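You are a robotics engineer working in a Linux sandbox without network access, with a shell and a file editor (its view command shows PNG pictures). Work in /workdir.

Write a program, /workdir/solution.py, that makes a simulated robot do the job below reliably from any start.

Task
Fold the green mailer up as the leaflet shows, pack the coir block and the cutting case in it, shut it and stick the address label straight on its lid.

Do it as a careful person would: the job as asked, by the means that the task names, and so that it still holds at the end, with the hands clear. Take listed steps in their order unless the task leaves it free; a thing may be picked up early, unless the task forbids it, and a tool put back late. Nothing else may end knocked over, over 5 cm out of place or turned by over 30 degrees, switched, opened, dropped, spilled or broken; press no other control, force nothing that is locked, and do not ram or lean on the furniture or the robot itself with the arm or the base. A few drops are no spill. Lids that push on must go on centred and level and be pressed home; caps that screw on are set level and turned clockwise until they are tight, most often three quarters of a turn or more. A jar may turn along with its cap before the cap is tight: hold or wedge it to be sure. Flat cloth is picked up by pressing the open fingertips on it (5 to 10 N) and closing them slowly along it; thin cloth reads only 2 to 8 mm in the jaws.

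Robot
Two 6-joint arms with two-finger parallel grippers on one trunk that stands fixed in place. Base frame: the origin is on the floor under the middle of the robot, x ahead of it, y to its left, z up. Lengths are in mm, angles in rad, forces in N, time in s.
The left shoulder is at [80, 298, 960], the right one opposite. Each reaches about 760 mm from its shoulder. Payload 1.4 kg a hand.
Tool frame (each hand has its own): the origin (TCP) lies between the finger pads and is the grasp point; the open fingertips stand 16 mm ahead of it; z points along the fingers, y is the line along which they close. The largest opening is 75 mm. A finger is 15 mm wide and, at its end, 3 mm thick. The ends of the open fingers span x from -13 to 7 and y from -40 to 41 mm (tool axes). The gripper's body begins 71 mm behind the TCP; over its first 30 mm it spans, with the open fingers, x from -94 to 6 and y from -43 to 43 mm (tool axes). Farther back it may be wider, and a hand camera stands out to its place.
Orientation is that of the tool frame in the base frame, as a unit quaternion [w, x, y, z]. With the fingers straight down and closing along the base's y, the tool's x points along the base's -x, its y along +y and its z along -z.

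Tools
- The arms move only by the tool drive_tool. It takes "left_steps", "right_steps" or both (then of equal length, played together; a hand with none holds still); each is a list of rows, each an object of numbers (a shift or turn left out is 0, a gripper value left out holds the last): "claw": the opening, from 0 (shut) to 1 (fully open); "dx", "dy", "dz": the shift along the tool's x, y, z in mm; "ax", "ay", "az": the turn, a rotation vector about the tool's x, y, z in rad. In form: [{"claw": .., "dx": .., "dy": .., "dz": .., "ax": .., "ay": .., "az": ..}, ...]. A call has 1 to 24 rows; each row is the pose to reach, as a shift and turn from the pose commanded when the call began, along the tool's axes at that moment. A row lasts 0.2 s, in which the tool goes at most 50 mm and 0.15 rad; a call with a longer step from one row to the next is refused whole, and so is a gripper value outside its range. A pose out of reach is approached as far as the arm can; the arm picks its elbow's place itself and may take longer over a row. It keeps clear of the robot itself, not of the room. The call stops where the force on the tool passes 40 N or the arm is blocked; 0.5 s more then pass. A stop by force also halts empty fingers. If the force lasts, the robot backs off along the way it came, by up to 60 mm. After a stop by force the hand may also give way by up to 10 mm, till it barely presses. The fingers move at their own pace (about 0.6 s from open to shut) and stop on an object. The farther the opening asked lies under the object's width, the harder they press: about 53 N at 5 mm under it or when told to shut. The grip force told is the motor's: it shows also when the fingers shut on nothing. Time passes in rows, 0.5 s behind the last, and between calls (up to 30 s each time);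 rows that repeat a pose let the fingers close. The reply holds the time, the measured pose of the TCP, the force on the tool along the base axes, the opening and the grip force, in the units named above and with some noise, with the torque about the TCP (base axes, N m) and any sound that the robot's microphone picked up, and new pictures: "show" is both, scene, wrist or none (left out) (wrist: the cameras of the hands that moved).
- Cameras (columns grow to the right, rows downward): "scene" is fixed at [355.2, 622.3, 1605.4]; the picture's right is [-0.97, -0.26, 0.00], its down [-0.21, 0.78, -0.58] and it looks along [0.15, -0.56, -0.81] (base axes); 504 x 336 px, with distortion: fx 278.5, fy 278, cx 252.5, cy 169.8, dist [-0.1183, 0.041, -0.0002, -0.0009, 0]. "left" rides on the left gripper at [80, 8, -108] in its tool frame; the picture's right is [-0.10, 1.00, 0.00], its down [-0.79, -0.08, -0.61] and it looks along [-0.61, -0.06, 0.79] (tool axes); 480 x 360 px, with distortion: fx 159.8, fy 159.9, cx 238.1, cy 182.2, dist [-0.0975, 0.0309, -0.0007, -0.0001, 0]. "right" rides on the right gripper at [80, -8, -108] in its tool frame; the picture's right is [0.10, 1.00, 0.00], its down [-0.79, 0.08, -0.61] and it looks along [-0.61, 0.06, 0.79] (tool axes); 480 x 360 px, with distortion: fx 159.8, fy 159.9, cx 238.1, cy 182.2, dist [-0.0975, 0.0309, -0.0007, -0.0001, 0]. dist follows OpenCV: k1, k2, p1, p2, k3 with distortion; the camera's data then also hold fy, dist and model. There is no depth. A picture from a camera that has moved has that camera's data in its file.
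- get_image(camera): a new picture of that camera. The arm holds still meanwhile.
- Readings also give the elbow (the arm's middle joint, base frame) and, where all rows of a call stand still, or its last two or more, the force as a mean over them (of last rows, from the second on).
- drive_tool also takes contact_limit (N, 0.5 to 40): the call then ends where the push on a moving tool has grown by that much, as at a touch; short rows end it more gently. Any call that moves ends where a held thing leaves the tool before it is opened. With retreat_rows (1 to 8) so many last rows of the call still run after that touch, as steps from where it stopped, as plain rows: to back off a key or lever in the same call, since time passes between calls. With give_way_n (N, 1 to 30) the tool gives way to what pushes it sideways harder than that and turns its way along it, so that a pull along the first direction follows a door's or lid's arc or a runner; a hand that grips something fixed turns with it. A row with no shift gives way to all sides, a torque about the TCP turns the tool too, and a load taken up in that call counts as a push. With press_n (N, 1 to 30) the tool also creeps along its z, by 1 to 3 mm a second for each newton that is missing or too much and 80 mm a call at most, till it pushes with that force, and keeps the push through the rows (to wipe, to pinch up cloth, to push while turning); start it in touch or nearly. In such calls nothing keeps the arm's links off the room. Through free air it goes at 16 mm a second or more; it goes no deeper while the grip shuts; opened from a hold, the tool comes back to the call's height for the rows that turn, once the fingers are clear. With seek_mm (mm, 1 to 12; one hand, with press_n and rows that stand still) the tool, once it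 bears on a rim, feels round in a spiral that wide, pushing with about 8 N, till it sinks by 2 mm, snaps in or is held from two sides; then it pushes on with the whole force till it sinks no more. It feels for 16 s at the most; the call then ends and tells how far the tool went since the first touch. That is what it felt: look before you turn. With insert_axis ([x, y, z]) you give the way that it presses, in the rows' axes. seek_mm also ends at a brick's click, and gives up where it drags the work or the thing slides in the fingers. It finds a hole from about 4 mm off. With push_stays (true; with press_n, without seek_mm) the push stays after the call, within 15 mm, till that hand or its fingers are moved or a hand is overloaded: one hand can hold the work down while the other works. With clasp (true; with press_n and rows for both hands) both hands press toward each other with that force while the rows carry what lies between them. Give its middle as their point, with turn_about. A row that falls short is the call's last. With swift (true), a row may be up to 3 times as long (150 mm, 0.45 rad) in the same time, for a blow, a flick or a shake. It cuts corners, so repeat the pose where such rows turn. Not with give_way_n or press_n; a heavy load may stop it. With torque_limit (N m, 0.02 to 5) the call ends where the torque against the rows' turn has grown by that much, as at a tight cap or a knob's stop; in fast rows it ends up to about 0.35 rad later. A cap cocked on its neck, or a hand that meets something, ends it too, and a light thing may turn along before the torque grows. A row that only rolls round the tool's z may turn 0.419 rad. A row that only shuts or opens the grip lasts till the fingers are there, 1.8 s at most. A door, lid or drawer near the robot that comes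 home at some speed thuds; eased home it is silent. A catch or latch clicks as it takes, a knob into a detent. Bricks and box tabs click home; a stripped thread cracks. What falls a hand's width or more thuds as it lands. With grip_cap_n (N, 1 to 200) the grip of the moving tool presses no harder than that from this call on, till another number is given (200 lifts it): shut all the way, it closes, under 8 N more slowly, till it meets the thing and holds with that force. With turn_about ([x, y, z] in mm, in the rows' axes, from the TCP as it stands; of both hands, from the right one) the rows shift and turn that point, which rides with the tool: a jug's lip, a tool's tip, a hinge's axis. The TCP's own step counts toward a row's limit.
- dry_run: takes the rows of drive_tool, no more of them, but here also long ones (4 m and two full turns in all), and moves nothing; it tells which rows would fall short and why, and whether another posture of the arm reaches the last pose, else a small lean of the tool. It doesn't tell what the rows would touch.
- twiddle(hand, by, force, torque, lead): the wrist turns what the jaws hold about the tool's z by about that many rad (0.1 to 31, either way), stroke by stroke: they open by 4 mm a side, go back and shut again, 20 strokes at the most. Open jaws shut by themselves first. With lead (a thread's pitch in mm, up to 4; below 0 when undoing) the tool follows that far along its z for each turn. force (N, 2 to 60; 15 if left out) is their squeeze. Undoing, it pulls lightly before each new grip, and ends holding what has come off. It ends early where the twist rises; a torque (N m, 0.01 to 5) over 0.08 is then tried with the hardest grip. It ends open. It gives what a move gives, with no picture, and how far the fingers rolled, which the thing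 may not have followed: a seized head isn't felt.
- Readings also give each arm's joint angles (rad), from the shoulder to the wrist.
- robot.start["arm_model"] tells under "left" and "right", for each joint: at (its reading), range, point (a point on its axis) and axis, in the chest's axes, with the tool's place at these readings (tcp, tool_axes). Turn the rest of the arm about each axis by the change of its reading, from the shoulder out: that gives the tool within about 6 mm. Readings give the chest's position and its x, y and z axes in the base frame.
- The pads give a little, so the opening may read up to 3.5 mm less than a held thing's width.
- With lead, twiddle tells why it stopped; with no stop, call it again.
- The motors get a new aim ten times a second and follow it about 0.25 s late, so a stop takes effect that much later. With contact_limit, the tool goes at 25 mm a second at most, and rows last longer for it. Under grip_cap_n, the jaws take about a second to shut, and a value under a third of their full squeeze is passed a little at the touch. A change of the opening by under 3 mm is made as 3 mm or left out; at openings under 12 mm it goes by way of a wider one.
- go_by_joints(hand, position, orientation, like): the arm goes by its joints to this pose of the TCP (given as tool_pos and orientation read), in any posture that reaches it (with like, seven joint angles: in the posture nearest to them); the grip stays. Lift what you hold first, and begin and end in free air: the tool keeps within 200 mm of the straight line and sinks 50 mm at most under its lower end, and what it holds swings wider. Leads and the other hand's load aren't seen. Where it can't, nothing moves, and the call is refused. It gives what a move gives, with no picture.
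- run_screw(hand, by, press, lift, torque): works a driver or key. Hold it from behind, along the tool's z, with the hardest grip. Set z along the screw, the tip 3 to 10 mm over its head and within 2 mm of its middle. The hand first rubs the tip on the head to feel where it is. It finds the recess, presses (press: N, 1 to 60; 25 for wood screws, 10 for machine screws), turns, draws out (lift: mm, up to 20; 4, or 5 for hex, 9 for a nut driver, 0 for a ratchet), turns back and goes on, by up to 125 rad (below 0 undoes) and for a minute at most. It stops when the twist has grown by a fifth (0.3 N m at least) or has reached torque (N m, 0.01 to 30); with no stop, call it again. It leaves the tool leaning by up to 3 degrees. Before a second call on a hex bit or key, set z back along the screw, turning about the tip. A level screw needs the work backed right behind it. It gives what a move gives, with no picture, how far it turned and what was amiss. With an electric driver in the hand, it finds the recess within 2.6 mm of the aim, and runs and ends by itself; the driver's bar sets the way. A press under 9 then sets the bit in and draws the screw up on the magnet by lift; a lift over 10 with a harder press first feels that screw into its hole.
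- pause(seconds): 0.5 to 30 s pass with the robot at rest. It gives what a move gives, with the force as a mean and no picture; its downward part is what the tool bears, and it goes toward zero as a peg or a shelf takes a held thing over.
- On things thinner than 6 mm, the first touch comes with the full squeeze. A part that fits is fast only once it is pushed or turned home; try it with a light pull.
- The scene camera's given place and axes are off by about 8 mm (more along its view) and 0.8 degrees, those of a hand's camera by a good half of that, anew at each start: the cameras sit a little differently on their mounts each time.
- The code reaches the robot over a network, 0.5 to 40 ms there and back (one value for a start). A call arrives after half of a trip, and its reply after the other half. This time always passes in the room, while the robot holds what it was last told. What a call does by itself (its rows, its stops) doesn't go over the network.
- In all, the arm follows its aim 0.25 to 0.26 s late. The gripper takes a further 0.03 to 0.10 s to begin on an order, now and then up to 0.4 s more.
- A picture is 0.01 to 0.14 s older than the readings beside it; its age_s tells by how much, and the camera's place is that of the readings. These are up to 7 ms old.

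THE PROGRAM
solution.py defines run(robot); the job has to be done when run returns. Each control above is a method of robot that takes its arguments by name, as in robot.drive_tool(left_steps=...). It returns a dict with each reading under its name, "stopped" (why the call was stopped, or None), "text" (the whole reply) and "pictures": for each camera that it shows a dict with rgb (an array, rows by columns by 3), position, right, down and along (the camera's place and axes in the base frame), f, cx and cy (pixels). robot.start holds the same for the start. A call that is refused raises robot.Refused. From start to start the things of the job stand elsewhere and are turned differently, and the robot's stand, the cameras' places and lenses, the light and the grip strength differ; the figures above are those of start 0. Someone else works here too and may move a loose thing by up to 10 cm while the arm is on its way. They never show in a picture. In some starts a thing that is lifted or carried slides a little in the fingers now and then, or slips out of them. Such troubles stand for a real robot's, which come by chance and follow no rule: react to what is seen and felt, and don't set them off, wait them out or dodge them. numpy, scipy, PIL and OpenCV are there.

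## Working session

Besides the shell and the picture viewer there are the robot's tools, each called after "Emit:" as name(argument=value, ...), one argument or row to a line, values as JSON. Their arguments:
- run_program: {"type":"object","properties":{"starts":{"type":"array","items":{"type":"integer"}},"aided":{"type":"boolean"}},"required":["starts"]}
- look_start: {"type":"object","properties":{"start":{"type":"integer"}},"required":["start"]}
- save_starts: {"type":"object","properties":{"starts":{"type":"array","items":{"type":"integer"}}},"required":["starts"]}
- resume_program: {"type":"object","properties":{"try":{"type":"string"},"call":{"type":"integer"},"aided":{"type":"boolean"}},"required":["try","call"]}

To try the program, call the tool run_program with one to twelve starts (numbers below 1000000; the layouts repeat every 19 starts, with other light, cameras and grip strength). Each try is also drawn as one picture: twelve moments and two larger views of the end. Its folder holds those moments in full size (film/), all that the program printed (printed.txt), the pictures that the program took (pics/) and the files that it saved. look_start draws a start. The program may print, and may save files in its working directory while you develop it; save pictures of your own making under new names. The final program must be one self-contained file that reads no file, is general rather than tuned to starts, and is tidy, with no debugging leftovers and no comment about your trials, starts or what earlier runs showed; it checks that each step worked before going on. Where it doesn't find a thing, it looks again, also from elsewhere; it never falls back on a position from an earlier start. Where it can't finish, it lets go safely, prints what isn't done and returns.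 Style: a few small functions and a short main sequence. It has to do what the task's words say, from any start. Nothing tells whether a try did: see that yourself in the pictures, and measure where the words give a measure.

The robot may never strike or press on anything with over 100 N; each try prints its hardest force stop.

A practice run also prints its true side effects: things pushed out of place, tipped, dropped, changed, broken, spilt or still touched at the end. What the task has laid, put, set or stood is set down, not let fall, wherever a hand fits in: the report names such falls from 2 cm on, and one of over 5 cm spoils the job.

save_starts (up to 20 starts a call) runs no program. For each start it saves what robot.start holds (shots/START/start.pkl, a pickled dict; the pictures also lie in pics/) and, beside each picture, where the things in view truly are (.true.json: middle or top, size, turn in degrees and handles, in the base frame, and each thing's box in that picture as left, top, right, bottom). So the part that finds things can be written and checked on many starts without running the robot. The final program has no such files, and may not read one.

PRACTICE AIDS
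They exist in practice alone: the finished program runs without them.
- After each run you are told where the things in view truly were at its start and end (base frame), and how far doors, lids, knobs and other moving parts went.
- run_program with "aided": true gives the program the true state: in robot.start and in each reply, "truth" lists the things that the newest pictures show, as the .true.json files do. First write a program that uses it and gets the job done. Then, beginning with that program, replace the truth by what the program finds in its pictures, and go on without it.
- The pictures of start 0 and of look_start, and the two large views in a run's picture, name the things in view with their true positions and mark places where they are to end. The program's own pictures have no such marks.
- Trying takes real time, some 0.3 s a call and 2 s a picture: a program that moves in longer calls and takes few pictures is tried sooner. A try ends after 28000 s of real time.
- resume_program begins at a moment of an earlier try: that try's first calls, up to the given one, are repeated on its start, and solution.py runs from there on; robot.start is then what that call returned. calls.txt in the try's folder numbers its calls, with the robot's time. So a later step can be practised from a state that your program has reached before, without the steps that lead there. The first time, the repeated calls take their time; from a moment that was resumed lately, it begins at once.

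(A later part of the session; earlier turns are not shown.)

```bash
cd /workdir && cat src/1_*.py src/2_*.py src/3_*.py
```

```text
"""Fold the mailer, pack the coir block and the cutting case, shut the lid and stick the label on.

Lengths are in mm, forces in N and angles in degrees; only joint angles are in rad.
The mailer's frame has u towards the lid, v to the left and z up from the table.
"""
from dataclasses import dataclass, replace
from functools import partial
from itertools import product

import cv2
import numpy as np
from numpy.linalg import norm
from scipy.optimize import least_squares
from scipy.spatial import cKDTree
from scipy.spatial.transform import Rotation

X, Y, Z = np.eye(3)
NIL = np.zeros(3)
TABLE = 735.0


class Trouble(Exception):
    """A step did not go as it should."""


# ---------------------------------------------------------------- geometry

def vec(*values):
    return np.array(values, float)


def unit(v):
    return v / norm(v, axis=-1, keepdims=True)


def sin(angle):
    return np.sin(np.radians(angle))


def cos(angle):
    return np.cos(np.radians(angle))


def wrap(angle, period=360):
    return (angle + period / 2) % period - period / 2


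def bearing(v):
    return np.degrees(np.arctan2(v[1], v[0]))


def turn(axis, angle=1):
    return Rotation.from_rotvec(np.asarray(axis, float) * angle, degrees=True).as_matrix()


def turn_of(R):
    return Rotation.from_matrix(R).as_rotvec(degrees=True)


def tool(along, x_hint):
    """The hand's axes with the fingers pointing along a direction."""
    z = unit(along)
    y = unit(np.cross(z, x_hint))
    return np.stack([np.cross(y, z), y, z], -1)


def aim(lean_u=0, lean_v=0, roll=0):
    """Fingers down, the hand leaning towards u and v; at roll 0 its camera is on the -u side."""
    return turn(vec(-lean_v, lean_u, 0)) @ turn(Z, roll) @ np.diag([-1.0, 1, -1])


@dataclass
class Pose:
    p: np.ndarray
    R: np.ndarray

    def __call__(self, points):
        return self.p + np.asarray(points, float) @ self.R.T

    def __matmul__(self, other):
        return Pose(self(other.p), self.R @ other.R)

    @property
    def inverse(self):
        return Pose(-self.p @ self.R, self.R.T)

    @property
    def yaw(self):
        return bearing(self.R[:, 0])


def flat(x, y, yaw=0, z=0):
    """A level pose at a height above the table."""
    return Pose(vec(x, y, TABLE + z), turn(Z, yaw))


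def levelled(pose, z=0):
    return flat(*pose.p[:2], pose.yaw, z)


def part_way(start, goal, share):
    return Pose(start.p + (goal.p - start.p) * share, turn(Z, wrap(goal.yaw - start.yaw) * share) @ start.R)


@dataclass
class Way:
    """A waypoint of the fingertips. What is None stays as it is; push and twist fall to nil."""
    p: object = None
    R: object = None
    gap: object = None
    push: object = 0
    twist: object = 0


def behind(way, distance, **changes):
    """The waypoint drawn back along the fingers."""
    return replace(way, p=way.p - way.R[:, 2] * distance, push=0, **changes)


ROOM = flat(0, 0)


# ---------------------------------------------------------------- arms

LINKS = (264.0, 252.3, 74.0)
WRIST = vec(-44, 0, -182.6)                                  # from the fingertips, in the hand's axes
LOWEST = np.radians([-150, -88, 3, -74, -88, -118])
HIGHEST = np.radians([150, 118, 161, 102, 88, 118])
STIFFNESS = vec(80, 80, 80, 10, 10, 10) * 1000               # N mm / rad
FRICTION = vec(4.4, 13, 9, 8, 7.5, 7.5) / 1000               # rad by which a motor trails its command
PLAY = vec(2.7, 1, 0.5, 0.3, 1.2, 1.2) / 1000                # rad by which a joint trails its motor
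HAND = np.array([(0, 1, -8, 9), (-12, 1, -30, 22), (-28, 1, -58, 38),          # x, side, z, radius
                 (0, -1, -8, 9), (-12, -1, -30, 22), (-28, -1, -58, 38),
                 (-70, 0, -88, 50), (-25, 0, -88, 52), (-44, 0, -136, 34),
                 (25, 0, -136, 22), (83, 0, -132, 30)], float)
RADII = np.r_[HAND[:, 3], 44, 40, 50, 42, 42, 42]


def spin(axis, angle):
    R = np.zeros(np.shape(angle) + (3, 3))
    i, j = (axis + 1) % 3, (axis + 2) % 3
    R[..., axis, axis] = 1
    R[..., i, i] = R[..., j, j] = np.cos(angle)
    R[..., j, i] = np.sin(angle)
    R[..., i, j] = -np.sin(angle)
    return R


def shoulder(side):
    return vec(60, 300 * side, 960)


def forward(side, q):
    """Place and axes of the fingertips, and a point on and the direction of each joint's axis."""
    R = base = spin(2, q[..., 0])
    points = [shoulder(side) + 0 * R[..., 0], shoulder(side) + 20 * R[..., 0]]
    for k, length in enumerate(LINKS, 1):
        R = R @ spin(1, q[..., k])
        points.append(points[-1] + length * R[..., 2])
    hand = R @ spin(0, q[..., 4]) @ spin(2, q[..., 5])
    axes = [base[..., 2]] + [base[..., 1]] * 3 + [R[..., 0], hand[..., 2]]
    return points[-1] - hand @ WRIST, hand, np.stack(points + points[-1:], -2), np.stack(axes, -2)


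def backward(side, p, R):
    """Joint angles for a pose of the fingertips; beyond reach the elbow's angle is negative."""
    upper, fore, neck = LINKS
    wrist = p + R @ WRIST - shoulder(side)
    q0 = np.arctan2(wrist[..., 1], wrist[..., 0])
    R = spin(2, -q0) @ R
    pitch = np.arctan2(R[..., 0, 2], R[..., 2, 2]) % (2 * np.pi)
    q4 = -np.arcsin(R[..., 1, 2].clip(-1, 1))
    out = np.hypot(wrist[..., 0], wrist[..., 1]) - 20 - neck * np.sin(pitch)
    up = wrist[..., 2] - neck * np.cos(pitch)
    bend = (out ** 2 + up ** 2 - upper ** 2 - fore ** 2) / (2 * upper * fore)
    q2 = np.arccos(bend.clip(-1, 1)) - np.maximum(bend - 1, 0)
    q1 = np.arctan2(out, up) - np.arctan2(fore * np.sin(q2), upper + fore * np.cos(q2))
    R = spin(0, -q4) @ spin(1, -pitch) @ R
    return np.stack([q0, q1, q2, pitch - q1 - q2, q4, np.arctan2(R[..., 1, 0], R[..., 0, 0])], -1)


def slack(q):
    """Degrees left to the nearest end of a joint's range; those to a straight elbow count for less."""
    return np.degrees(np.minimum((q - LOWEST) * vec(1, 1, 0.33, 1, 1, 1), HIGHEST - q)).min(-1)


def trunk_room(side, q):
    """How far the arm is from the plate that carries the shoulders."""
    p, R, points, _ = forward(side, q)
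    parts = np.stack([p + R @ vec(84, 0, -132), p + R @ vec(-36, 0, -73), p + R @ vec(-20, 0, -20),
                      points[..., 4, :], points[..., 3, :]], -2)
    away = np.hypot((parts[..., 0] - 159).clip(0), (abs(parts[..., 2] - 824.5) - 23.5).clip(0))
    return (away - vec(24, 76, 52, 40, 55)).min(-1)


class Arm:
    """One arm: its calibration, what it was told last, and the mailer's pose as it sees it."""

    def __init__(self, name, start):
        self.name, self.side = name, 1 if name == 'left' else -1
        self.read(start)
        self.offset, self.shift = np.zeros(6), NIL
        self.mount = Pose(*forward(self.side, self.q)[:2]).inverse @ camera_pose(start['pictures'][name])
        self.wanted = self.sent = self.q
        self.drift = self.trim = np.zeros(6)
        self.push = self.twist = self.lever = NIL
        self.gap, self.adrift, self.frame = 75.0, False, ROOM
        self.holds, self.grasped = None, 0                   # what it holds, and how thick that was

    def read(self, reply):
        R = Rotation.from_quat(np.roll(reply[self.name + '_orientation'], -1)).as_matrix()
        self.q = backward(self.side, reply[self.name + '_tool_pos'] + 16 * R[:, 2], R)
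        self.width = reply[self.name + '_width']

    def pose(self, q):
        p, R = forward(self.side, q + self.offset)[:2]
        return Pose(p + self.shift, R)

    @property
    def at(self):
        """The joint angles that the last reading stands for."""
        return self.q - PLAY * self.drift

    def joints(self, p, R):
        return backward(self.side, p - self.shift, R) - self.offset

    def reaches(self, q, margin=4):
        return (slack(q) > margin) & (trunk_room(self.side, q) > 4 * margin)

    def solve(self, p, R):
        """Joint angles for the fingertips' pose; at the end of a joint's range the hand tips a little instead."""
        q, error = self.joints(p, R), np.zeros(6)
        for _ in range(12 if slack(q) < 2 else 0):
            q = np.clip(q, LOWEST + 0.035, HIGHEST - 0.035)
            tip, axes_now, points, axes = forward(self.side, q + self.offset)
            error = np.r_[p - self.shift - tip, turn_of(R @ axes_now.T) * 0.2]
            slopes = np.c_[np.cross(axes, tip - points), np.degrees(axes) * 0.2].T
            slopes *= (q > LOWEST + 0.036) & (q < HIGHEST - 0.036)
            q = q + np.linalg.solve(slopes.T @ slopes + np.eye(6), slopes.T @ error)
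        if norm(error) > 3 or trunk_room(self.side, q) < 0:
            raise Trouble(f'the {self.name} arm cannot reach {p.round()}')
        return q

    def here(self, frame=None):
        """The pose that the fingertips are meant to have, as a waypoint."""
        pose = (frame or self.frame).inverse @ self.pose(self.wanted)
        return Way(pose.p, pose.R)

    def spheres(self, q, gap=None):
        """Centres of the spheres (RADII) that wrap hand and forearm."""
        p, R, points, axes = forward(self.side, q + self.offset)
        hand = HAND[:, :3] * vec(1, (self.gap if gap is None else gap) / 2, 1)
        wrist, neck, elbow = points[..., 4, :], points[..., 3, :], points[..., 2, :]
        arm = [wrist, wrist - 65 * axes[..., 4, :]] + [neck + (elbow - neck) * t for t in (0, .3, .6, .9)]
        return np.concatenate([p[..., None, :] + hand @ np.swapaxes(R, -1, -2), np.stack(arm, -2)], -2) + self.shift

    def command(self, q, push, twist, gap):
        """What to tell the soft joints so that they reach q against friction and press as asked."""
        self.drift = np.clip(self.drift + (q - self.wanted) / 0.002, -1, 1)
        self.wanted, self.push, self.twist, self.gap = q, push, twist, gap
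        p, R, points, axes = forward(self.side, q)
        torque = np.cross(axes, p + R @ self.lever - points) @ push + axes @ twist
        q = q + (FRICTION + PLAY) * self.drift + self.trim + torque / STIFFNESS
        return np.clip(q, LOWEST + .01, HIGHEST - .01), gap

    def tcp(self, q):
        p, R = forward(self.side, q)[:2]
        return Pose(p - 16 * R[:, 2], R)

    def steps(self, rows):
        origin, steps = self.tcp(self.sent).inverse, []
        for self.sent, gap in rows:
            step = origin @ self.tcp(self.sent)
            values = np.r_[step.p, np.radians(turn_of(step.R)), gap / 75].tolist()
            steps.append(dict(zip(('dx', 'dy', 'dz', 'ax', 'ay', 'az', 'claw'), values)))
        return steps


def subdivided(rows):
    """The arms' rows, split so that no step is longer than the robot takes."""
    fine = {arm: [] for arm in rows}
    for row in zip(*rows.values()):
        last = {arm: fine[arm][-1][0] if fine[arm] else arm.sent for arm in rows}
        moves = [arm.tcp(last[arm]).inverse @ arm.tcp(q) for arm, (q, _) in zip(rows, row)]
        parts = 1 + int(max(max(norm(move.p) / 46, norm(turn_of(move.R)) / 8) for move in moves))
        for arm, (q, gap) in zip(rows, row):
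            fine[arm] += [(between, gap) for between in np.linspace(last[arm], q, parts + 1)[1:]]
    return fine


# ---------------------------------------------------------------- the mailer's shape

def mirrored(half):
    return half + [(u, -v) for u, v in half[::-1]]


def blank_panels():
    """name: (parent, a point on the hinge, the hinge's axis, outline), all as the blank lies flat."""
    panels = {
        'floor': (None, (51.5, 0), (0, 1), mirrored([(-51.5, 95.7), (51.5, 95.7)])),
        'front': ('floor', (-51.5, 0), (0, 1),
                  mirrored([(-98.6, .1), (-103.4, 8.5), (-110, 10.5), (-110, 92.4), (-51.5, 92.4)])),
        'back': ('floor', (51.5, 0), (0, -1), mirrored([(51.5, 92.4), (110.8, 92.4)])),
        'lid': ('back', (110.8, 0), (0, -1), mirrored([(110.8, 85), (210.2, 85)])),
        'flap': ('lid', (210.2, 0), (0, -1), mirrored([(210.2, 80), (241.7, 80), (250.7, 77.6), (258.6, 71), (262.8, 60)]))}
    ear = [(54.5, 92.4), (108, 92.4), (106.3, 116), (92.3, 140), (58, 140), (55, 136)]
    for name, s in (('left ', 1), ('right ', -1)):
        for part, parent, outline in (
                ('front ear', 'front', [(-u, v) for u, v in ear]),
                ('back ear', 'back', ear),
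                ('outer', 'floor', [(53, 95.7), (53, 154.8), (-53, 154.8), (-53, 95.7)]),
                ('top', name + 'outer', [(49.5, 154.8), (49.2, 161.7), (-49.2, 161.7), (-49.5, 154.8)]),
                ('inner', name + 'top', [(49.2, 161.7), (46, 219), (9, 219), (9, 222), (-9, 222), (-9, 219),
                                         (-46, 219), (-49.2, 161.7)]),
                ('wing', 'lid', [(112, 85), (118.6, 103.4), (131.7, 118.3), (154.3, 134.3), (186, 134.3), (203, 85)])):
            panels[name + part] = (parent, (0, s * outline[0][1]), (s, 0), [(u, s * v) for u, v in outline])
    return panels


def panel_map():
    """The number of the panel (from 1) at each millimetre of the flat blank."""
    grid = np.zeros((600, 600), np.uint8)
    for k, panel in enumerate(PANELS.values()):
        cv2.fillPoly(grid, [np.int32((np.array(panel[3])[:, ::-1] + 300) * 16)], k + 1, shift=4)
    return grid


def panel_at(points):
    cells = np.clip(np.rint(points[..., :2]) + 300, 0, 599).astype(int)
    return PANEL_MAP[cells[..., 0], cells[..., 1]].astype(int) - 1


def panel_rims():
    """Points round each panel, their outward normals and their panel's number."""
    rims = []
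    for k, panel in enumerate(PANELS.values()):
        corners = np.array(panel[3], np.float32)
        hand = np.sign(cv2.contourArea(corners, True))
        for a, b in zip(corners, np.roll(corners, -1, 0)):
            count = int(norm(b - a) / 5)
            rims += [(*(a + (b - a) * (i + .5) / count), 0, *np.cross(unit(vec(*(b - a), 0)), Z * hand), k)
                     for i in range(count)]
    rims = np.array(rims)
    return rims[:, :3], rims[:, 3:6], rims[:, 6].astype(int)


def lineage(name):
    return [name] + lineage(PANELS[name][0]) if name else []


PANELS = blank_panels()
PANEL_MAP = panel_map()
RIM, RIM_OUT, RIM_PANEL = panel_rims()
HINGES = np.array([[(*panel[1], 1.5), (*panel[2], 0)] for panel in PANELS.values()])
CARRIES = np.array([[hinge in lineage(name) for hinge in PANELS] for name in PANELS])
FACES = np.mgrid[-108:263:12, -216:217:12, 1.5:2].reshape(3, -1).T
FACES = FACES[panel_at(FACES) >= 0]


def folded(pose, angles):
    """Shift and turn that take each panel from the flat blank to where it is.

    The floor's angle is that by which it stands off the table, about the back wall's hinge."""
    poses = {None: pose}
    for (name, panel), (point, axis) in zip(PANELS.items(), HINGES):
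        R = turn(axis, angles.get(name, 0))
        poses[name] = poses[panel[0]] @ Pose(point - R @ point, R)
    return np.array([poses[name].p for name in PANELS]), np.array([poses[name].R for name in PANELS])


def each(matrices, vectors):
    return np.einsum('...ij,...j->...i', matrices, vectors)


def card_points(pose, angles, points=FACES):
    shifts, turns = folded(pose, angles)
    panels = panel_at(points)
    return shifts[panels] + each(turns[panels], points)


# ---------------------------------------------------------------- seeing

def camera_pose(picture):
    axes = np.array([picture['right'], picture['down'], picture['along']]).T
    return Pose(np.array(picture['position']), Rotation.from_matrix(axes).as_matrix())


class View:
    """A picture together with the pose of its camera."""

    def __init__(self, picture, pose):
        self.rgb = cv2.GaussianBlur(picture['rgb'].astype(np.float32), (0, 0), 0.7)
        self.pose, self.dist = pose, picture['dist']
        self.focal, self.centre = vec(picture['f'], picture['fy']), vec(picture['cx'], picture['cy'])

    def project(self, points):
        local = self.pose.inverse(points)
        xy = (local[..., :2] / np.maximum(local[..., 2:], 1)).clip(-3, 3)
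        k1, k2, p1, p2, _ = self.dist
        r2 = (xy ** 2).sum(-1, keepdims=True)
        xy = xy * (1 + k1 * r2 + k2 * r2 ** 2 + 2 * (xy @ vec(p2, p1))[..., None]) + r2 * vec(p2, p1)
        return xy * self.focal + self.centre

    def shows(self, pixels):
        return ((pixels > 4) & (pixels < vec(*self.rgb.shape[1::-1]) - 5)).all(-1)


def sample(image, pixels):
    return cv2.remap(image, pixels.astype(np.float32), None, cv2.INTER_LINEAR)


def greenness(rgb):
    return (rgb[..., 1] - np.maximum(rgb[..., 0], rgb[..., 2])) / (rgb[..., 1] + 10)


def first_panel(eye, points, shifts, turns):
    """The panel that the sight line through each point meets first, or -1."""
    origins = np.einsum('kij,ki->kj', turns, eye - shifts)[:, None]
    rays = (points - eye) @ turns
    depth = (1.5 - origins[..., 2]) / (rays[..., 2] + 1e-9)
    hit = (depth > 0) & (panel_at(origins + depth[..., None] * rays) == np.arange(len(turns))[:, None])
    return np.where(hit.any(0), np.where(hit, depth, np.inf).argmin(0), -1)


def silhouette(view, shifts, turns):
    """Points on the mailer's outline as the camera sees it, their panels, pixels and outward directions."""
    eye, turned = view.pose.p, turns[RIM_PANEL]
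    middle = shifts[RIM_PANEL] + each(turned, RIM + 1.5 * Z)
    sight, face, out = middle - eye, turned[..., 2], each(turned, RIM_OUT)
    points = middle - 1.5 * face * np.sign((face * sight).sum(1))[:, None]
    across = unit(np.cross(np.cross(face, out), sight))
    across *= np.sign((across * out).sum(1))[:, None]
    pixels, tangent = view.project(points), view.project(points + np.cross(face, out))
    normal = unit((tangent - pixels)[:, ::-1] * vec(1, -1) + 1e-9)
    normal *= np.sign(((view.project(points + across) - pixels) * normal).sum(1))[:, None]
    keep = view.shows(pixels) & (first_panel(eye, middle - 3 * across, shifts, turns) == RIM_PANEL)
    keep &= first_panel(eye, middle + 4 * across, shifts, turns) < 0
    return points[keep], RIM_PANEL[keep], pixels[keep], normal[keep]


def edge_offsets(view, pixels, normal, reach):
    """Pixels along each normal to the nearest step from green to something paler (nan if there is none)."""
    along = np.arange(-reach - 3, reach + 3.1, 0.5)
    profile = sample(view.rgb, pixels[:, None] + normal[:, None] * along[:, None])
    green, red = greenness(profile), profile[..., 0]
    step = (green[:, :-12] > 0.12) & (green[:, 12:] < 0.08) & (red[:, 12:] > 1.3 * red[:, :-12])
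    rise = np.gradient(red, axis=1)
    score = np.where(step, rise[:, 6:-6] / (red[:, 12:] + 1), 0) * np.exp(-(along[6:-6] / (reach + 1)) ** 2)
    best = score.argmax(1) + 6
    before, peak, after = (rise[np.arange(len(best)), best + k] for k in (-1, 0, 1))
    fine = np.clip(0.5 * (before - after) / np.minimum(before - 2 * peak + after, -1e-3), -1, 1)
    return np.where(score.max(1) > 0.02, along[best] + fine / 2, np.nan)


@dataclass
class Sighting:
    pose: Pose
    angles: dict
    match: float                                             # share of the outline that was seen where expected
    count: int

    def worth(self):
        return self.match ** 2 * self.count


def fit_mailer(view, pose, angles, loose, spread=(12, 12, 4, 1, 1, 4), reach=20):
    """Fit the mailer's pose and its hinges' angles to a picture; loose holds the doubt of each hinge."""
    doubt = np.r_[spread, [loose.get(name, 0.01) for name in PANELS]]
    change, now, bent = np.zeros(len(doubt)), pose, angles
    for reach in np.geomspace(reach, 2, 12):
        shifts, turns = folded(now, bent)
        points, panels, pixels, normal = silhouette(view, shifts, turns)
        if len(points) < 20:
            return Sighting(pose, angles, 0, 0)
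        offsets = edge_offsets(view, pixels, normal, round(reach))
        pull = np.stack([((view.project(points + d) - pixels) * normal).sum(1) for d in np.eye(3)], 1)
        swings = np.cross(each(turns, HINGES[:, 1]), points[:, None] - shifts - each(turns, HINGES[:, 0]))
        slopes = np.c_[pull, np.radians(np.cross(points - now.p, pull)),
                       np.radians(each(swings, pull)) * CARRIES[panels]]
        seen = np.isfinite(offsets)
        slopes, offsets, move = slopes[seen], offsets[seen], np.zeros(len(doubt))
        for _ in range(4):
            weight = 0.3 / ((reach / 3) ** 2 + (offsets - slopes @ move) ** 2)
            move = np.linalg.solve(slopes.T * weight @ slopes + np.diag(doubt ** -2.0),
                                   slopes.T * weight @ offsets - change / doubt ** 2)
        change += move
        now = Pose(pose.p + change[:3], turn(change[3:6]) @ pose.R)
        bent = {name: angles.get(name, 0) + extra for name, extra in zip(PANELS, change[6:])}
    count = int((abs(offsets - slopes @ move) < 1.3).sum())
    hidden = sample(view.rgb, (pixels + 3 * normal)[None])[0].max(1) < 70
    return Sighting(now, bent, count / max((seen | ~hidden).sum(), 1), count)


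def best_places(maps, points, guess, span, yaw_span, step, count=1):
    """Level poses about a guess at which the points best cover their score maps: (view, image, weights)."""
    grid = np.mgrid[-span:span + .1:step, -span:span + .1:step, 0:1].reshape(3, -1).T + guess.p
    pitch = np.degrees(step / norm(points[:, :2], axis=1).max()) * 1.5
    yaws = guess.yaw + np.linspace(-yaw_span, yaw_span, 2 * int(np.ceil(yaw_span / pitch)) + 1)
    scores = np.zeros((len(yaws), len(grid)))
    for row, yaw in zip(scores, yaws):
        placed = grid[:, None] + points @ turn(Z, yaw).T
        for view, image, weights in maps:
            row += (sample(image, view.project(placed)).reshape(len(grid), len(points), -1) * weights).sum((1, 2))
    places = []
    for _ in range(count):
        i, j = np.unravel_index(scores.argmax(), scores.shape)
        places.append((Pose(grid[j], turn(Z, yaws[i])), scores[i, j] / len(points) / len(maps)))
        scores[abs(wrap(yaws - yaws[i])) < 2.5 * pitch] -= 1e6 * (norm(grid - grid[j], axis=1) < 2.5 * step)
    return places


def search_mailer(view, guess, angles, loose, span, yaw_span):
    """Look for the mailer far and wide, then fit it."""
    green = greenness(view.rgb) > 0.12
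    image = np.float32(np.where(green, 1, np.where(view.rgb.max(2) < 70, 0, -1)))
    points = card_points(Pose(NIL, np.eye(3)), angles, FACES[::4])
    places = best_places([(view, image, 1)], points, levelled(guess), span, yaw_span, 16, 5)
    fits = [fit_mailer(view, place, angles, loose, (25, 25, 12, 4, 4, 8)) for place, _ in places]
    return max(fits, key=Sighting.worth)


# ---------------------------------------------------------------- the loose things

def pattern(half_size, height, patches):
    """Points over and round a thing, with weights for green, brown and dark; patches say where each colour is."""
    u, v = half_size
    points = np.mgrid[-u - 10:u + 11:4, -v - 10:v + 11:4, height:height + 1].reshape(3, -1).T.astype(float)
    points[:, :2] -= points[:, :2].mean(0)
    weights = np.zeros_like(points)
    for colour, where in patches.items():
        inside = where(*points[:, :2].T)
        weights[:, colour] = np.where(inside, 1 / inside.mean(), -2 / (1 - inside.mean())) / len(patches)
    return points, weights


GREEN, BROWN, DARK = range(3)
CONTENTS = ('coir block', 'cutting case')
SIZES = {'coir block': (45, 25), 'cutting case': (60, 24), 'label': (35, 50)}
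PATTERNS = {
    'coir block': pattern(SIZES['coir block'], 13, {BROWN: lambda u, v: (abs(abs(u) - 35) < 10) & (abs(v) < 25)}),
    'cutting case': pattern(SIZES['cutting case'], 13, {
        GREEN: lambda u, v: (abs(u + 23) < 13) & (abs(v) < 25) | (abs(u - 22) < 28) & (abs(v) < 9)}),
    'label': pattern(SIZES['label'], 0, {
        GREEN: lambda u, v: (abs(u - 24) < 11) & (abs(v) < 50),
        DARK: lambda u, v: (u > 35) | (u > -8) & (abs(v) > 50)}),
    'label on green': pattern(SIZES['label'], 0, {GREEN: lambda u, v: (abs(u + 11) > 24) | (abs(v) > 50)})}


def colours(view):
    """How green, how brown and how dark each pixel is, from 0 to 1."""
    red, green, _ = np.moveaxis(view.rgb, -1, 0)
    bright = view.rgb.max(2)
    return np.stack([(greenness(view.rgb) - 0.02) / 0.14, ((red - green) / (red + 10) - 0.1) / 0.16,
                     (0.85 - bright / np.percentile(bright, 85)) / 0.3], -1).clip(0, 1).astype(np.float32)


def search_thing(view, name, guess, span, yaw_span=180):
    """The pose of a thing near a guess, and how well it matches its pattern (up to 1)."""
    points, weights = PATTERNS[name]
    image = colours(view)
    rough = [(view, cv2.GaussianBlur(image, (0, 0), 1.5), weights[::5])]
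    fits = []
    for pose, _ in best_places(rough, points[::5], guess, span, yaw_span, 8, 3):
        for step in (3, 1, 0.4):
            (pose, score), = best_places([(view, image, weights)], points, pose, 3 * step, 4 * step, step)
        fits.append((pose, score))
    return max(fits, key=lambda fit: fit[1])


def top_points(name, pose):
    u, v = SIZES[name]
    return pose(np.mgrid[-u:u:9j, -v:v:5j, 17:18].reshape(3, -1).T)


def feeder_points(label):
    points = np.mgrid[-35:107:10j, -60:60:9j, -72:0:5j].reshape(3, -1).T
    return label(points[(points[:, 0] > -12) | (points[:, 2] == 0)])


def table_edge(views, y):
    """The x at which the pale table ends and the brown floor shows, near a given y."""
    points = np.mgrid[150:460:1.0, y - 250:y + 251:10, TABLE:TABLE + 1].transpose(1, 2, 3, 0)[:, :, 0]
    votes = np.zeros(len(points))
    for view in views:
        pixels = view.project(points)
        green, brown, dark = np.moveaxis(sample(colours(view), pixels), -1, 0)
        pale = 1 - np.maximum.reduce([green, brown, dark])
        usable = view.shows(pixels) & (points[..., 0] < view.pose.p[0] + 30)
        votes += (np.roll(brown * usable, 3, 0) * np.roll(pale * usable, -3, 0)).sum(1)
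    best = slice(votes.argmax() - 6, votes.argmax() + 7)
    if votes.max() < 10:
        raise Trouble("the table's edge was not seen")
    return np.average(points[best, 0, 0], weights=votes[best])
```

```bash
cd /workdir && cat src/4_*.py src/5_*.py
```

```text
# ---------------------------------------------------------------- moving

class Rig:
    """The robot, and what is known of the things on the table."""

    def __init__(self, robot):
        self.robot = robot
        self.arms = self.left, self.right = Arm('left', robot.start), Arm('right', robot.start)
        self.angles, self.doubts = {}, {}                    # of the mailer's hinges
        self.things = {}                                     # poses of block, case and label
        self.feeder = np.mgrid[200:700:25, -600:-90:25, TABLE + 80:TABLE + 81].reshape(3, -1).T
        self.edge = None                                     # x of the table's front edge
        self.heard, self.tries = '', 0
        self.random = np.random.default_rng(0)

    def other(self, arm):
        return self.right if arm is self.left else self.left

    def call(self, control, **arguments):
        try:
            reply = getattr(self.robot, control)(**arguments)
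        except self.robot.Refused as refusal:
            raise Trouble(str(refusal))
        if 'left_tool_pos' in reply:
            for arm in self.arms:
                arm.read(reply)
        self.heard += reply['text']
        return reply

    def pause(self, seconds):
        self.call('pause', seconds=seconds)

    def play(self, plans, **options):
        """Run rows of (joint angles, push, twist, gap) for one arm or both."""
        rows = {arm: [arm.command(*row) for row in plan] for arm, plan in plans.items()}
        while all(rows.values()):
            rows, held = subdivided(rows), {arm: (arm.sent, arm.gap) for arm in self.arms}
            steps = {arm.name + '_steps': arm.steps(plan[:24]) for arm, plan in rows.items()}
            reply, done = self.call('drive_tool', **steps, **options), 24
            if reply['stopped'] or 'out of reach' in reply['text']:
                for arm in self.arms:                        # the robot now aims at where the hands are
                    arm.sent, arm.adrift = arm.q, True
                reason = reply['stopped'] or 'a pose was out of reach'
                lost = any(arm.holds and arm.width < 0.9 < arm.grasped and arm.name in reason for arm in self.arms)
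                if lost or 'held thing left' not in reason or self.left.holds in CONTENTS:
                    for arm in self.arms:
                        arm.wanted, arm.push, arm.twist = arm.q, NIL, NIL
                    raise Trouble(reason)
                count = len(next(iter(rows.values())))
                rows = {arm: rows.get(arm, [held[arm]] * count) for arm in self.arms}
                done = min(int(reason.split()[3]), count - 1)
            rows = {arm: plan[done:] for arm, plan in rows.items()}

    def move(self, paths, frame=None, step=25, **options):
        """Lead the fingertips straight from waypoint to waypoint, given in the mailer's frame or another."""
        plans = {arm: [] for arm in paths}
        now = {arm: replace(arm.here(ROOM), gap=arm.gap, push=arm.push, twist=arm.twist) for arm in paths}
        for i in range(max(map(len, paths.values()))):
            then = {arm: in_room(path[min(i, len(path) - 1)], frame or arm.frame, now[arm]) for arm, path in paths.items()}
            count = max(rows_between(now[arm], then[arm], step) for arm in paths)
            for arm in paths:
                for t in np.arange(1, count + 1) / count:
                    way = blend(now[arm], then[arm], t)
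                    plans[arm].append((arm.solve(ROOM(way.p), way.R), way.push, way.twist, way.gap))
            now = then
        self.play(plans, **options)

    def go(self, arm, *ways, **options):
        self.move({arm: ways}, **options)

    def travel(self, arm, way, frame=None):
        """Go through free air to a waypoint, round whatever is in the way."""
        way = in_room(way, frame or arm.frame, Way(gap=arm.gap))
        self.travel_to_joints(arm, arm.solve(ROOM(way.p), way.R), way.gap)

    def travel_to_joints(self, arm, goal, gap):
        if arm.adrift:
            tcp = arm.tcp(arm.sent)
            quaternion = np.roll(Rotation.from_matrix(tcp.R).as_quat(), 1)
            self.call('go_by_joints', hand=arm.name, position=tcp.p.tolist(), orientation=quaternion.tolist())
        arm.adrift, arm.trim = False, np.zeros(6)
        corners, plan = find_route(arm, goal, max(gap, arm.gap), self.obstacles(arm), self.random), []
        for a, b in zip(corners, corners[1:]):
            plan += [(q, NIL, NIL, gap) for q in np.linspace(a, b, 2 + int(sweep(b - a) / 36))[1:]]
        self.play({arm: plan})

    def settle(self, arm):
        """Take up what friction and sag have left of the last move."""
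        arm.trim = arm.trim + (arm.wanted - arm.at).clip(-0.03, 0.03)
        self.play({arm: [(arm.wanted, arm.push, arm.twist, arm.gap)]})

    def fixtures(self):
        return np.vstack([self.feeder] + [top_points(name, self.things[name]) for name in CONTENTS if name in self.things])

    def obstacles(self, arm):
        other = self.other(arm)
        shell = unit(np.mgrid[-1:2:.9, -1:2:.9, -1:2:.9].reshape(3, -1).T)
        hand = other.spheres(other.q)[:, None] + RADII[:, None, None] * shell
        return np.vstack([hand.reshape(-1, 3), self.fixtures(), card_points(arm.frame, self.angles)])

    def view(self, arm):
        picture = self.call('get_image', camera=arm.name)['pictures'][arm.name]
        return View(picture, arm.pose(arm.at) @ arm.mount)

    def put_mailer(self, pose):
        for arm in self.arms:
            arm.frame = pose

    def bend(self, angles, doubt=6):
        """Note how some hinges are expected to stand."""
        self.angles = {**self.angles, **angles}
        self.doubts = {**self.doubts, **dict.fromkeys(angles, doubt)}

    def look(self, arm, *options):
        """See through a hand's camera where the mailer is and how its hinges stand; options are other likely angles."""
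        view, guess = self.view(arm), levelled(arm.frame)
        doubts = {**dict.fromkeys(PANELS, 1), 'floor': 0.01, **self.doubts}
        fits = [fit_mailer(view, guess, {**self.angles, **option}, doubts) for option in ({}, *options)]
        seen = max(fits, key=Sighting.worth)
        if seen.match < 0.7:
            seen = max(seen, search_mailer(view, guess, seen.angles, doubts, 112, 35), key=Sighting.worth)
        if seen.match < 0.5 or seen.count < 30:
            raise Trouble('the mailer was not seen')
        self.angles = {**self.angles, **{name: angle for name, angle in seen.angles.items() if doubts[name] > 2}}
        arm.frame = seen.pose
        if not self.other(arm).holds:
            self.other(arm).frame = levelled(seen.pose)

    def carry(self, arm, goal, push=0):
        """Slide the mailer to a pose with the hand that holds it."""
        start, grip = levelled(arm.frame), arm.here(levelled(arm.frame))
        frames = [part_way(start, goal, t) for t in np.linspace(0, 1, 2 + int(abs(wrap(goal.yaw - start.yaw)) / 8))[1:]]
        self.go(arm, *[Way(ROOM.inverse(frame(grip.p)), frame.R @ grip.R, push=push) for frame in frames], frame=ROOM, step=12)
        self.other(arm).frame, arm.frame = goal, goal @ start.inverse @ arm.frame


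def in_room(way, frame, before):
    """The waypoint in the room's frame, with what it leaves out taken from the one before."""
    frame = ROOM.inverse @ frame
    return Way(before.p if way.p is None else frame(way.p), before.R if way.R is None else frame.R @ way.R,
               before.gap if way.gap is None else way.gap, frame.R @ (way.push + NIL), frame.R @ (way.twist + NIL))


def rows_between(a, b, step):
    needs = (norm(b.p - a.p) / step, norm(turn_of(a.R.T @ b.R)) / 5, norm(b.push - a.push) / 3, abs(b.gap - a.gap) / 20)
    return max(1, int(np.ceil(max(needs) - 0.02)))


def blend(a, b, t):
    p, gap, push, twist = (x + (y - x) * t for x, y in ((a.p, b.p), (a.gap, b.gap), (a.push, b.push), (a.twist, b.twist)))
    return Way(p, a.R @ turn(turn_of(a.R.T @ b.R), t), gap, push, twist)


def sweep(change):
    """About how far the hand goes for a change of the joint angles."""
    return norm(change * vec(520, 560, 450, 300, 300, 300), axis=-1)


def clearance(spheres, tree, floor=TABLE, radii=RADII):
    x, y, z = np.moveaxis(spheres, -1, 0)
    beyond = 700 + 0.3 * (z - TABLE) - x                     # the leaflet stands behind the work
    return np.minimum.reduce([tree.query(spheres, distance_upper_bound=100)[0], z - floor, beyond, 660 - y]) - radii


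def find_route(arm, goal, gap, obstacles, random):
    """Corners, in joint space, of a short way that keeps clear of everything."""
    tree, start = cKDTree(obstacles), arm.wanted
    ends = arm.spheres(np.array([start, goal]), gap)[:, None]
    tight, trunk = clearance(ends, tree), trunk_room(arm.side, np.array([start, goal])).min()

    def free(a, b):
        q = np.linspace(a, b, 2 + int(sweep(b - a) / 15))
        spheres = arm.spheres(q, gap)
        need = np.minimum(margin, (tight - 3 + margin / 200 * norm(spheres - ends, axis=-1)).min(0))
        return (clearance(spheres, tree) > need).all() and trunk_room(arm.side, q).min() > min(20, trunk - 2)

    def near(q, other):
        pose, ways = arm.pose(q), [q]
        for size in np.linspace(0.15, 1, 40):
            p = pose.p + size * (random.normal(0, 60, 3) + random.uniform(0, 160) * Z - random.uniform(0, 120) * pose.R[:, 2])
            ways.append(arm.joints(p, pose.R) + (other - q) * random.uniform(0, 0.5) * size)
        return [way for way in ways if way is q or slack(way) > 2 and free(q, way)]

    for margin in (30, 20, 10, 4):
        if free(start, goal):
            return [start, goal]
        lasts = near(goal, start)
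        routes = [[start, a, b, goal] for a in near(start, goal) for b in lasts]
        for route in sorted(routes, key=lambda route: sweep(np.diff(route, axis=0)).sum())[:400]:
            if free(*route[1:3]):
                return route
    raise Trouble(f'no free way for the {arm.name} arm')


def comfort(rig, arm, way, places, turns, card=None):
    """For the mailer at each of some poses, how well the arm can take a waypoint: about the degrees it has to spare."""
    q = arm.joints(places + turns @ np.asarray(way.p, float), turns @ way.R)
    spheres = arm.spheres(q, 40)
    room = clearance(spheres, cKDTree(rig.fixtures()), -np.inf)[:, RADII > 25].min(1)
    if card:
        wrist = (spheres[:, len(HAND):] - places[:, None]) @ turns
        room = np.minimum(room, (card.query(wrist)[0] - RADII[len(HAND):]).min(1))
    return np.minimum.reduce([slack(q), trunk_room(arm.side, q) / 3 - 2, room / 2 + 4])


def best_spot(rig, near, work, spread=(60, 90, 20)):
    """The pose near a given one at which the mailer is on the table and the arms best reach their waypoints."""
    dx, dy, dyaw = spread
    grid = np.mgrid[-dx:dx + 1:12, -dy:dy + 1:15, -dyaw:dyaw + 1:4].reshape(3, -1).T
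    places, turns = near.p + grid * vec(1, 1, 0), spin(2, np.radians(near.yaw + grid[:, 2]))
    card = card_points(Pose(NIL, np.eye(3)), rig.angles)[::2]
    scores = [comfort(rig, arm, way, places, turns, cKDTree(card)) for arm, ways in work.items() for way in ways]
    card = places[:, None] + card @ turns.transpose(0, 2, 1)
    scores.append(clearance(card, cKDTree(rig.fixtures()), -np.inf, 0).min(1) / 2)
    scores.append(places[:, 0] - rig.edge - 60)
    best = (np.minimum(np.min(scores, 0), 12) - norm(grid * vec(1, 1, 4), axis=1) / 50).argmax()
    return Pose(places[best], turns[best])


def ease(rig, arm, way, *frames):
    return comfort(rig, arm, way, np.array([frame.p for frame in frames]), np.array([frame.R for frame in frames])).min()


def easiest(rig, arm, ways, frame):
    return max(ways, key=lambda way: ease(rig, arm, way, frame))


# ---------------------------------------------------------------- calibration

def rest(rig, arm):
    """Take a hand up and out to its own side."""
    rig.travel(arm, Way((330, 400 * arm.side, 230), aim(-10, 0, -25 * arm.side), gap=0), ROOM)


def viewpoints(rig, arm, count=9):
    """Widely different postures from which the hand's camera sees the blank."""
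    sight = unit(rig.random.normal(0, 0.6, (3000, 3)) * vec(1, 1, 0) - Z)
    cameras = tool(sight, rig.random.normal(size=sight.shape)) @ turn(X, -12)
    eyes = arm.frame(30 * X) - sight * rig.random.uniform(230, 340, (len(sight), 1))
    q = arm.joints(eyes + cameras @ arm.mount.inverse.p, cameras @ arm.mount.inverse.R)
    q = q[arm.reaches(q, 10)]
    q = q[clearance(arm.spheres(q), cKDTree(rig.obstacles(arm))).min(1) > 55]
    chosen = [arm.wanted]
    while len(chosen) <= count:
        chosen.append(q[norm(q[:, None] - chosen, axis=2).min(1).argmax()])
    for i in range(1, count):
        chosen[i:] = sorted(chosen[i:], key=lambda q: sweep(q - chosen[i - 1]))
    return chosen[1:]


def survey(rig, arm):
    """Joint readings, each with a picture whose camera's pose is found relative to the blank."""
    shots = []
    for q in viewpoints(rig, arm):
        rig.travel_to_joints(arm, q, 0)
        view = rig.view(arm)
        seen = search_mailer(view, arm.frame, {}, {}, 64, 15)
        if seen.match > 0.7 and seen.count > 100:
            view.pose = seen.pose.inverse @ view.pose
            shots.append((arm.at, view))
    rest(rig, arm)
    return shots


def solve_calibration(rig, shots):
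    """Fit each arm's joint offsets and camera mount, and the blank's pose; return the typical misfit."""
    mounts, guess = [arm.mount for arm in rig.arms], rig.left.frame
    doubt = np.r_[[0.02] * 3, [0.06] * 3, 5, 5, 7, [0.4] * 3, 4, 4, 6]

    def misfits(x):
        rig.put_mailer(flat(*x[30:]))
        errors = []
        for arm, mount, own, taken in zip(rig.arms, mounts, x[:30].reshape(2, 15) * doubt, shots):
            arm.offset, arm.mount = own[:6], mount @ Pose(own[6:9], turn(own[9:12]))
            middle = vec(450, 150 * arm.side, 800)           # amid the work, the fingertips are read nearly right
            arm.shift = own[12:] + middle - forward(arm.side, backward(arm.side, middle, aim()) + arm.offset)[0]
            for q, view in taken:
                error = arm.frame.inverse @ arm.pose(q) @ arm.mount @ view.pose.inverse
                errors += [error.p, turn_of(error.R) / 0.25]
        return np.concatenate(errors + [x[:30]])

    fit = least_squares(misfits, np.r_[np.zeros(30), guess.p[:2], guess.yaw], loss='soft_l1', f_scale=1.5, max_nfev=30)
    return np.percentile(abs(misfits(fit.x)[:-30]), 90)


def calibrate(rig):
    """Find the blank, then learn from many views of it where the hands truly are."""
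    pictures = rig.robot.start['pictures'].values()
    sightings = [search_mailer(View(picture, camera_pose(picture)), flat(440, 60), {}, {}, 200, 180) for picture in pictures]
    rig.put_mailer(levelled(max(sightings, key=Sighting.worth).pose))
    for arm in rig.arms:
        rest(rig, arm)
    shots = [survey(rig, arm) for arm in rig.arms]
    solve_calibration(rig, shots)
    views = [view for taken in shots for _, view in taken]
    for view in views:
        view.pose = rig.left.frame @ view.pose
    rig.edge = table_edge(views, 100)
```

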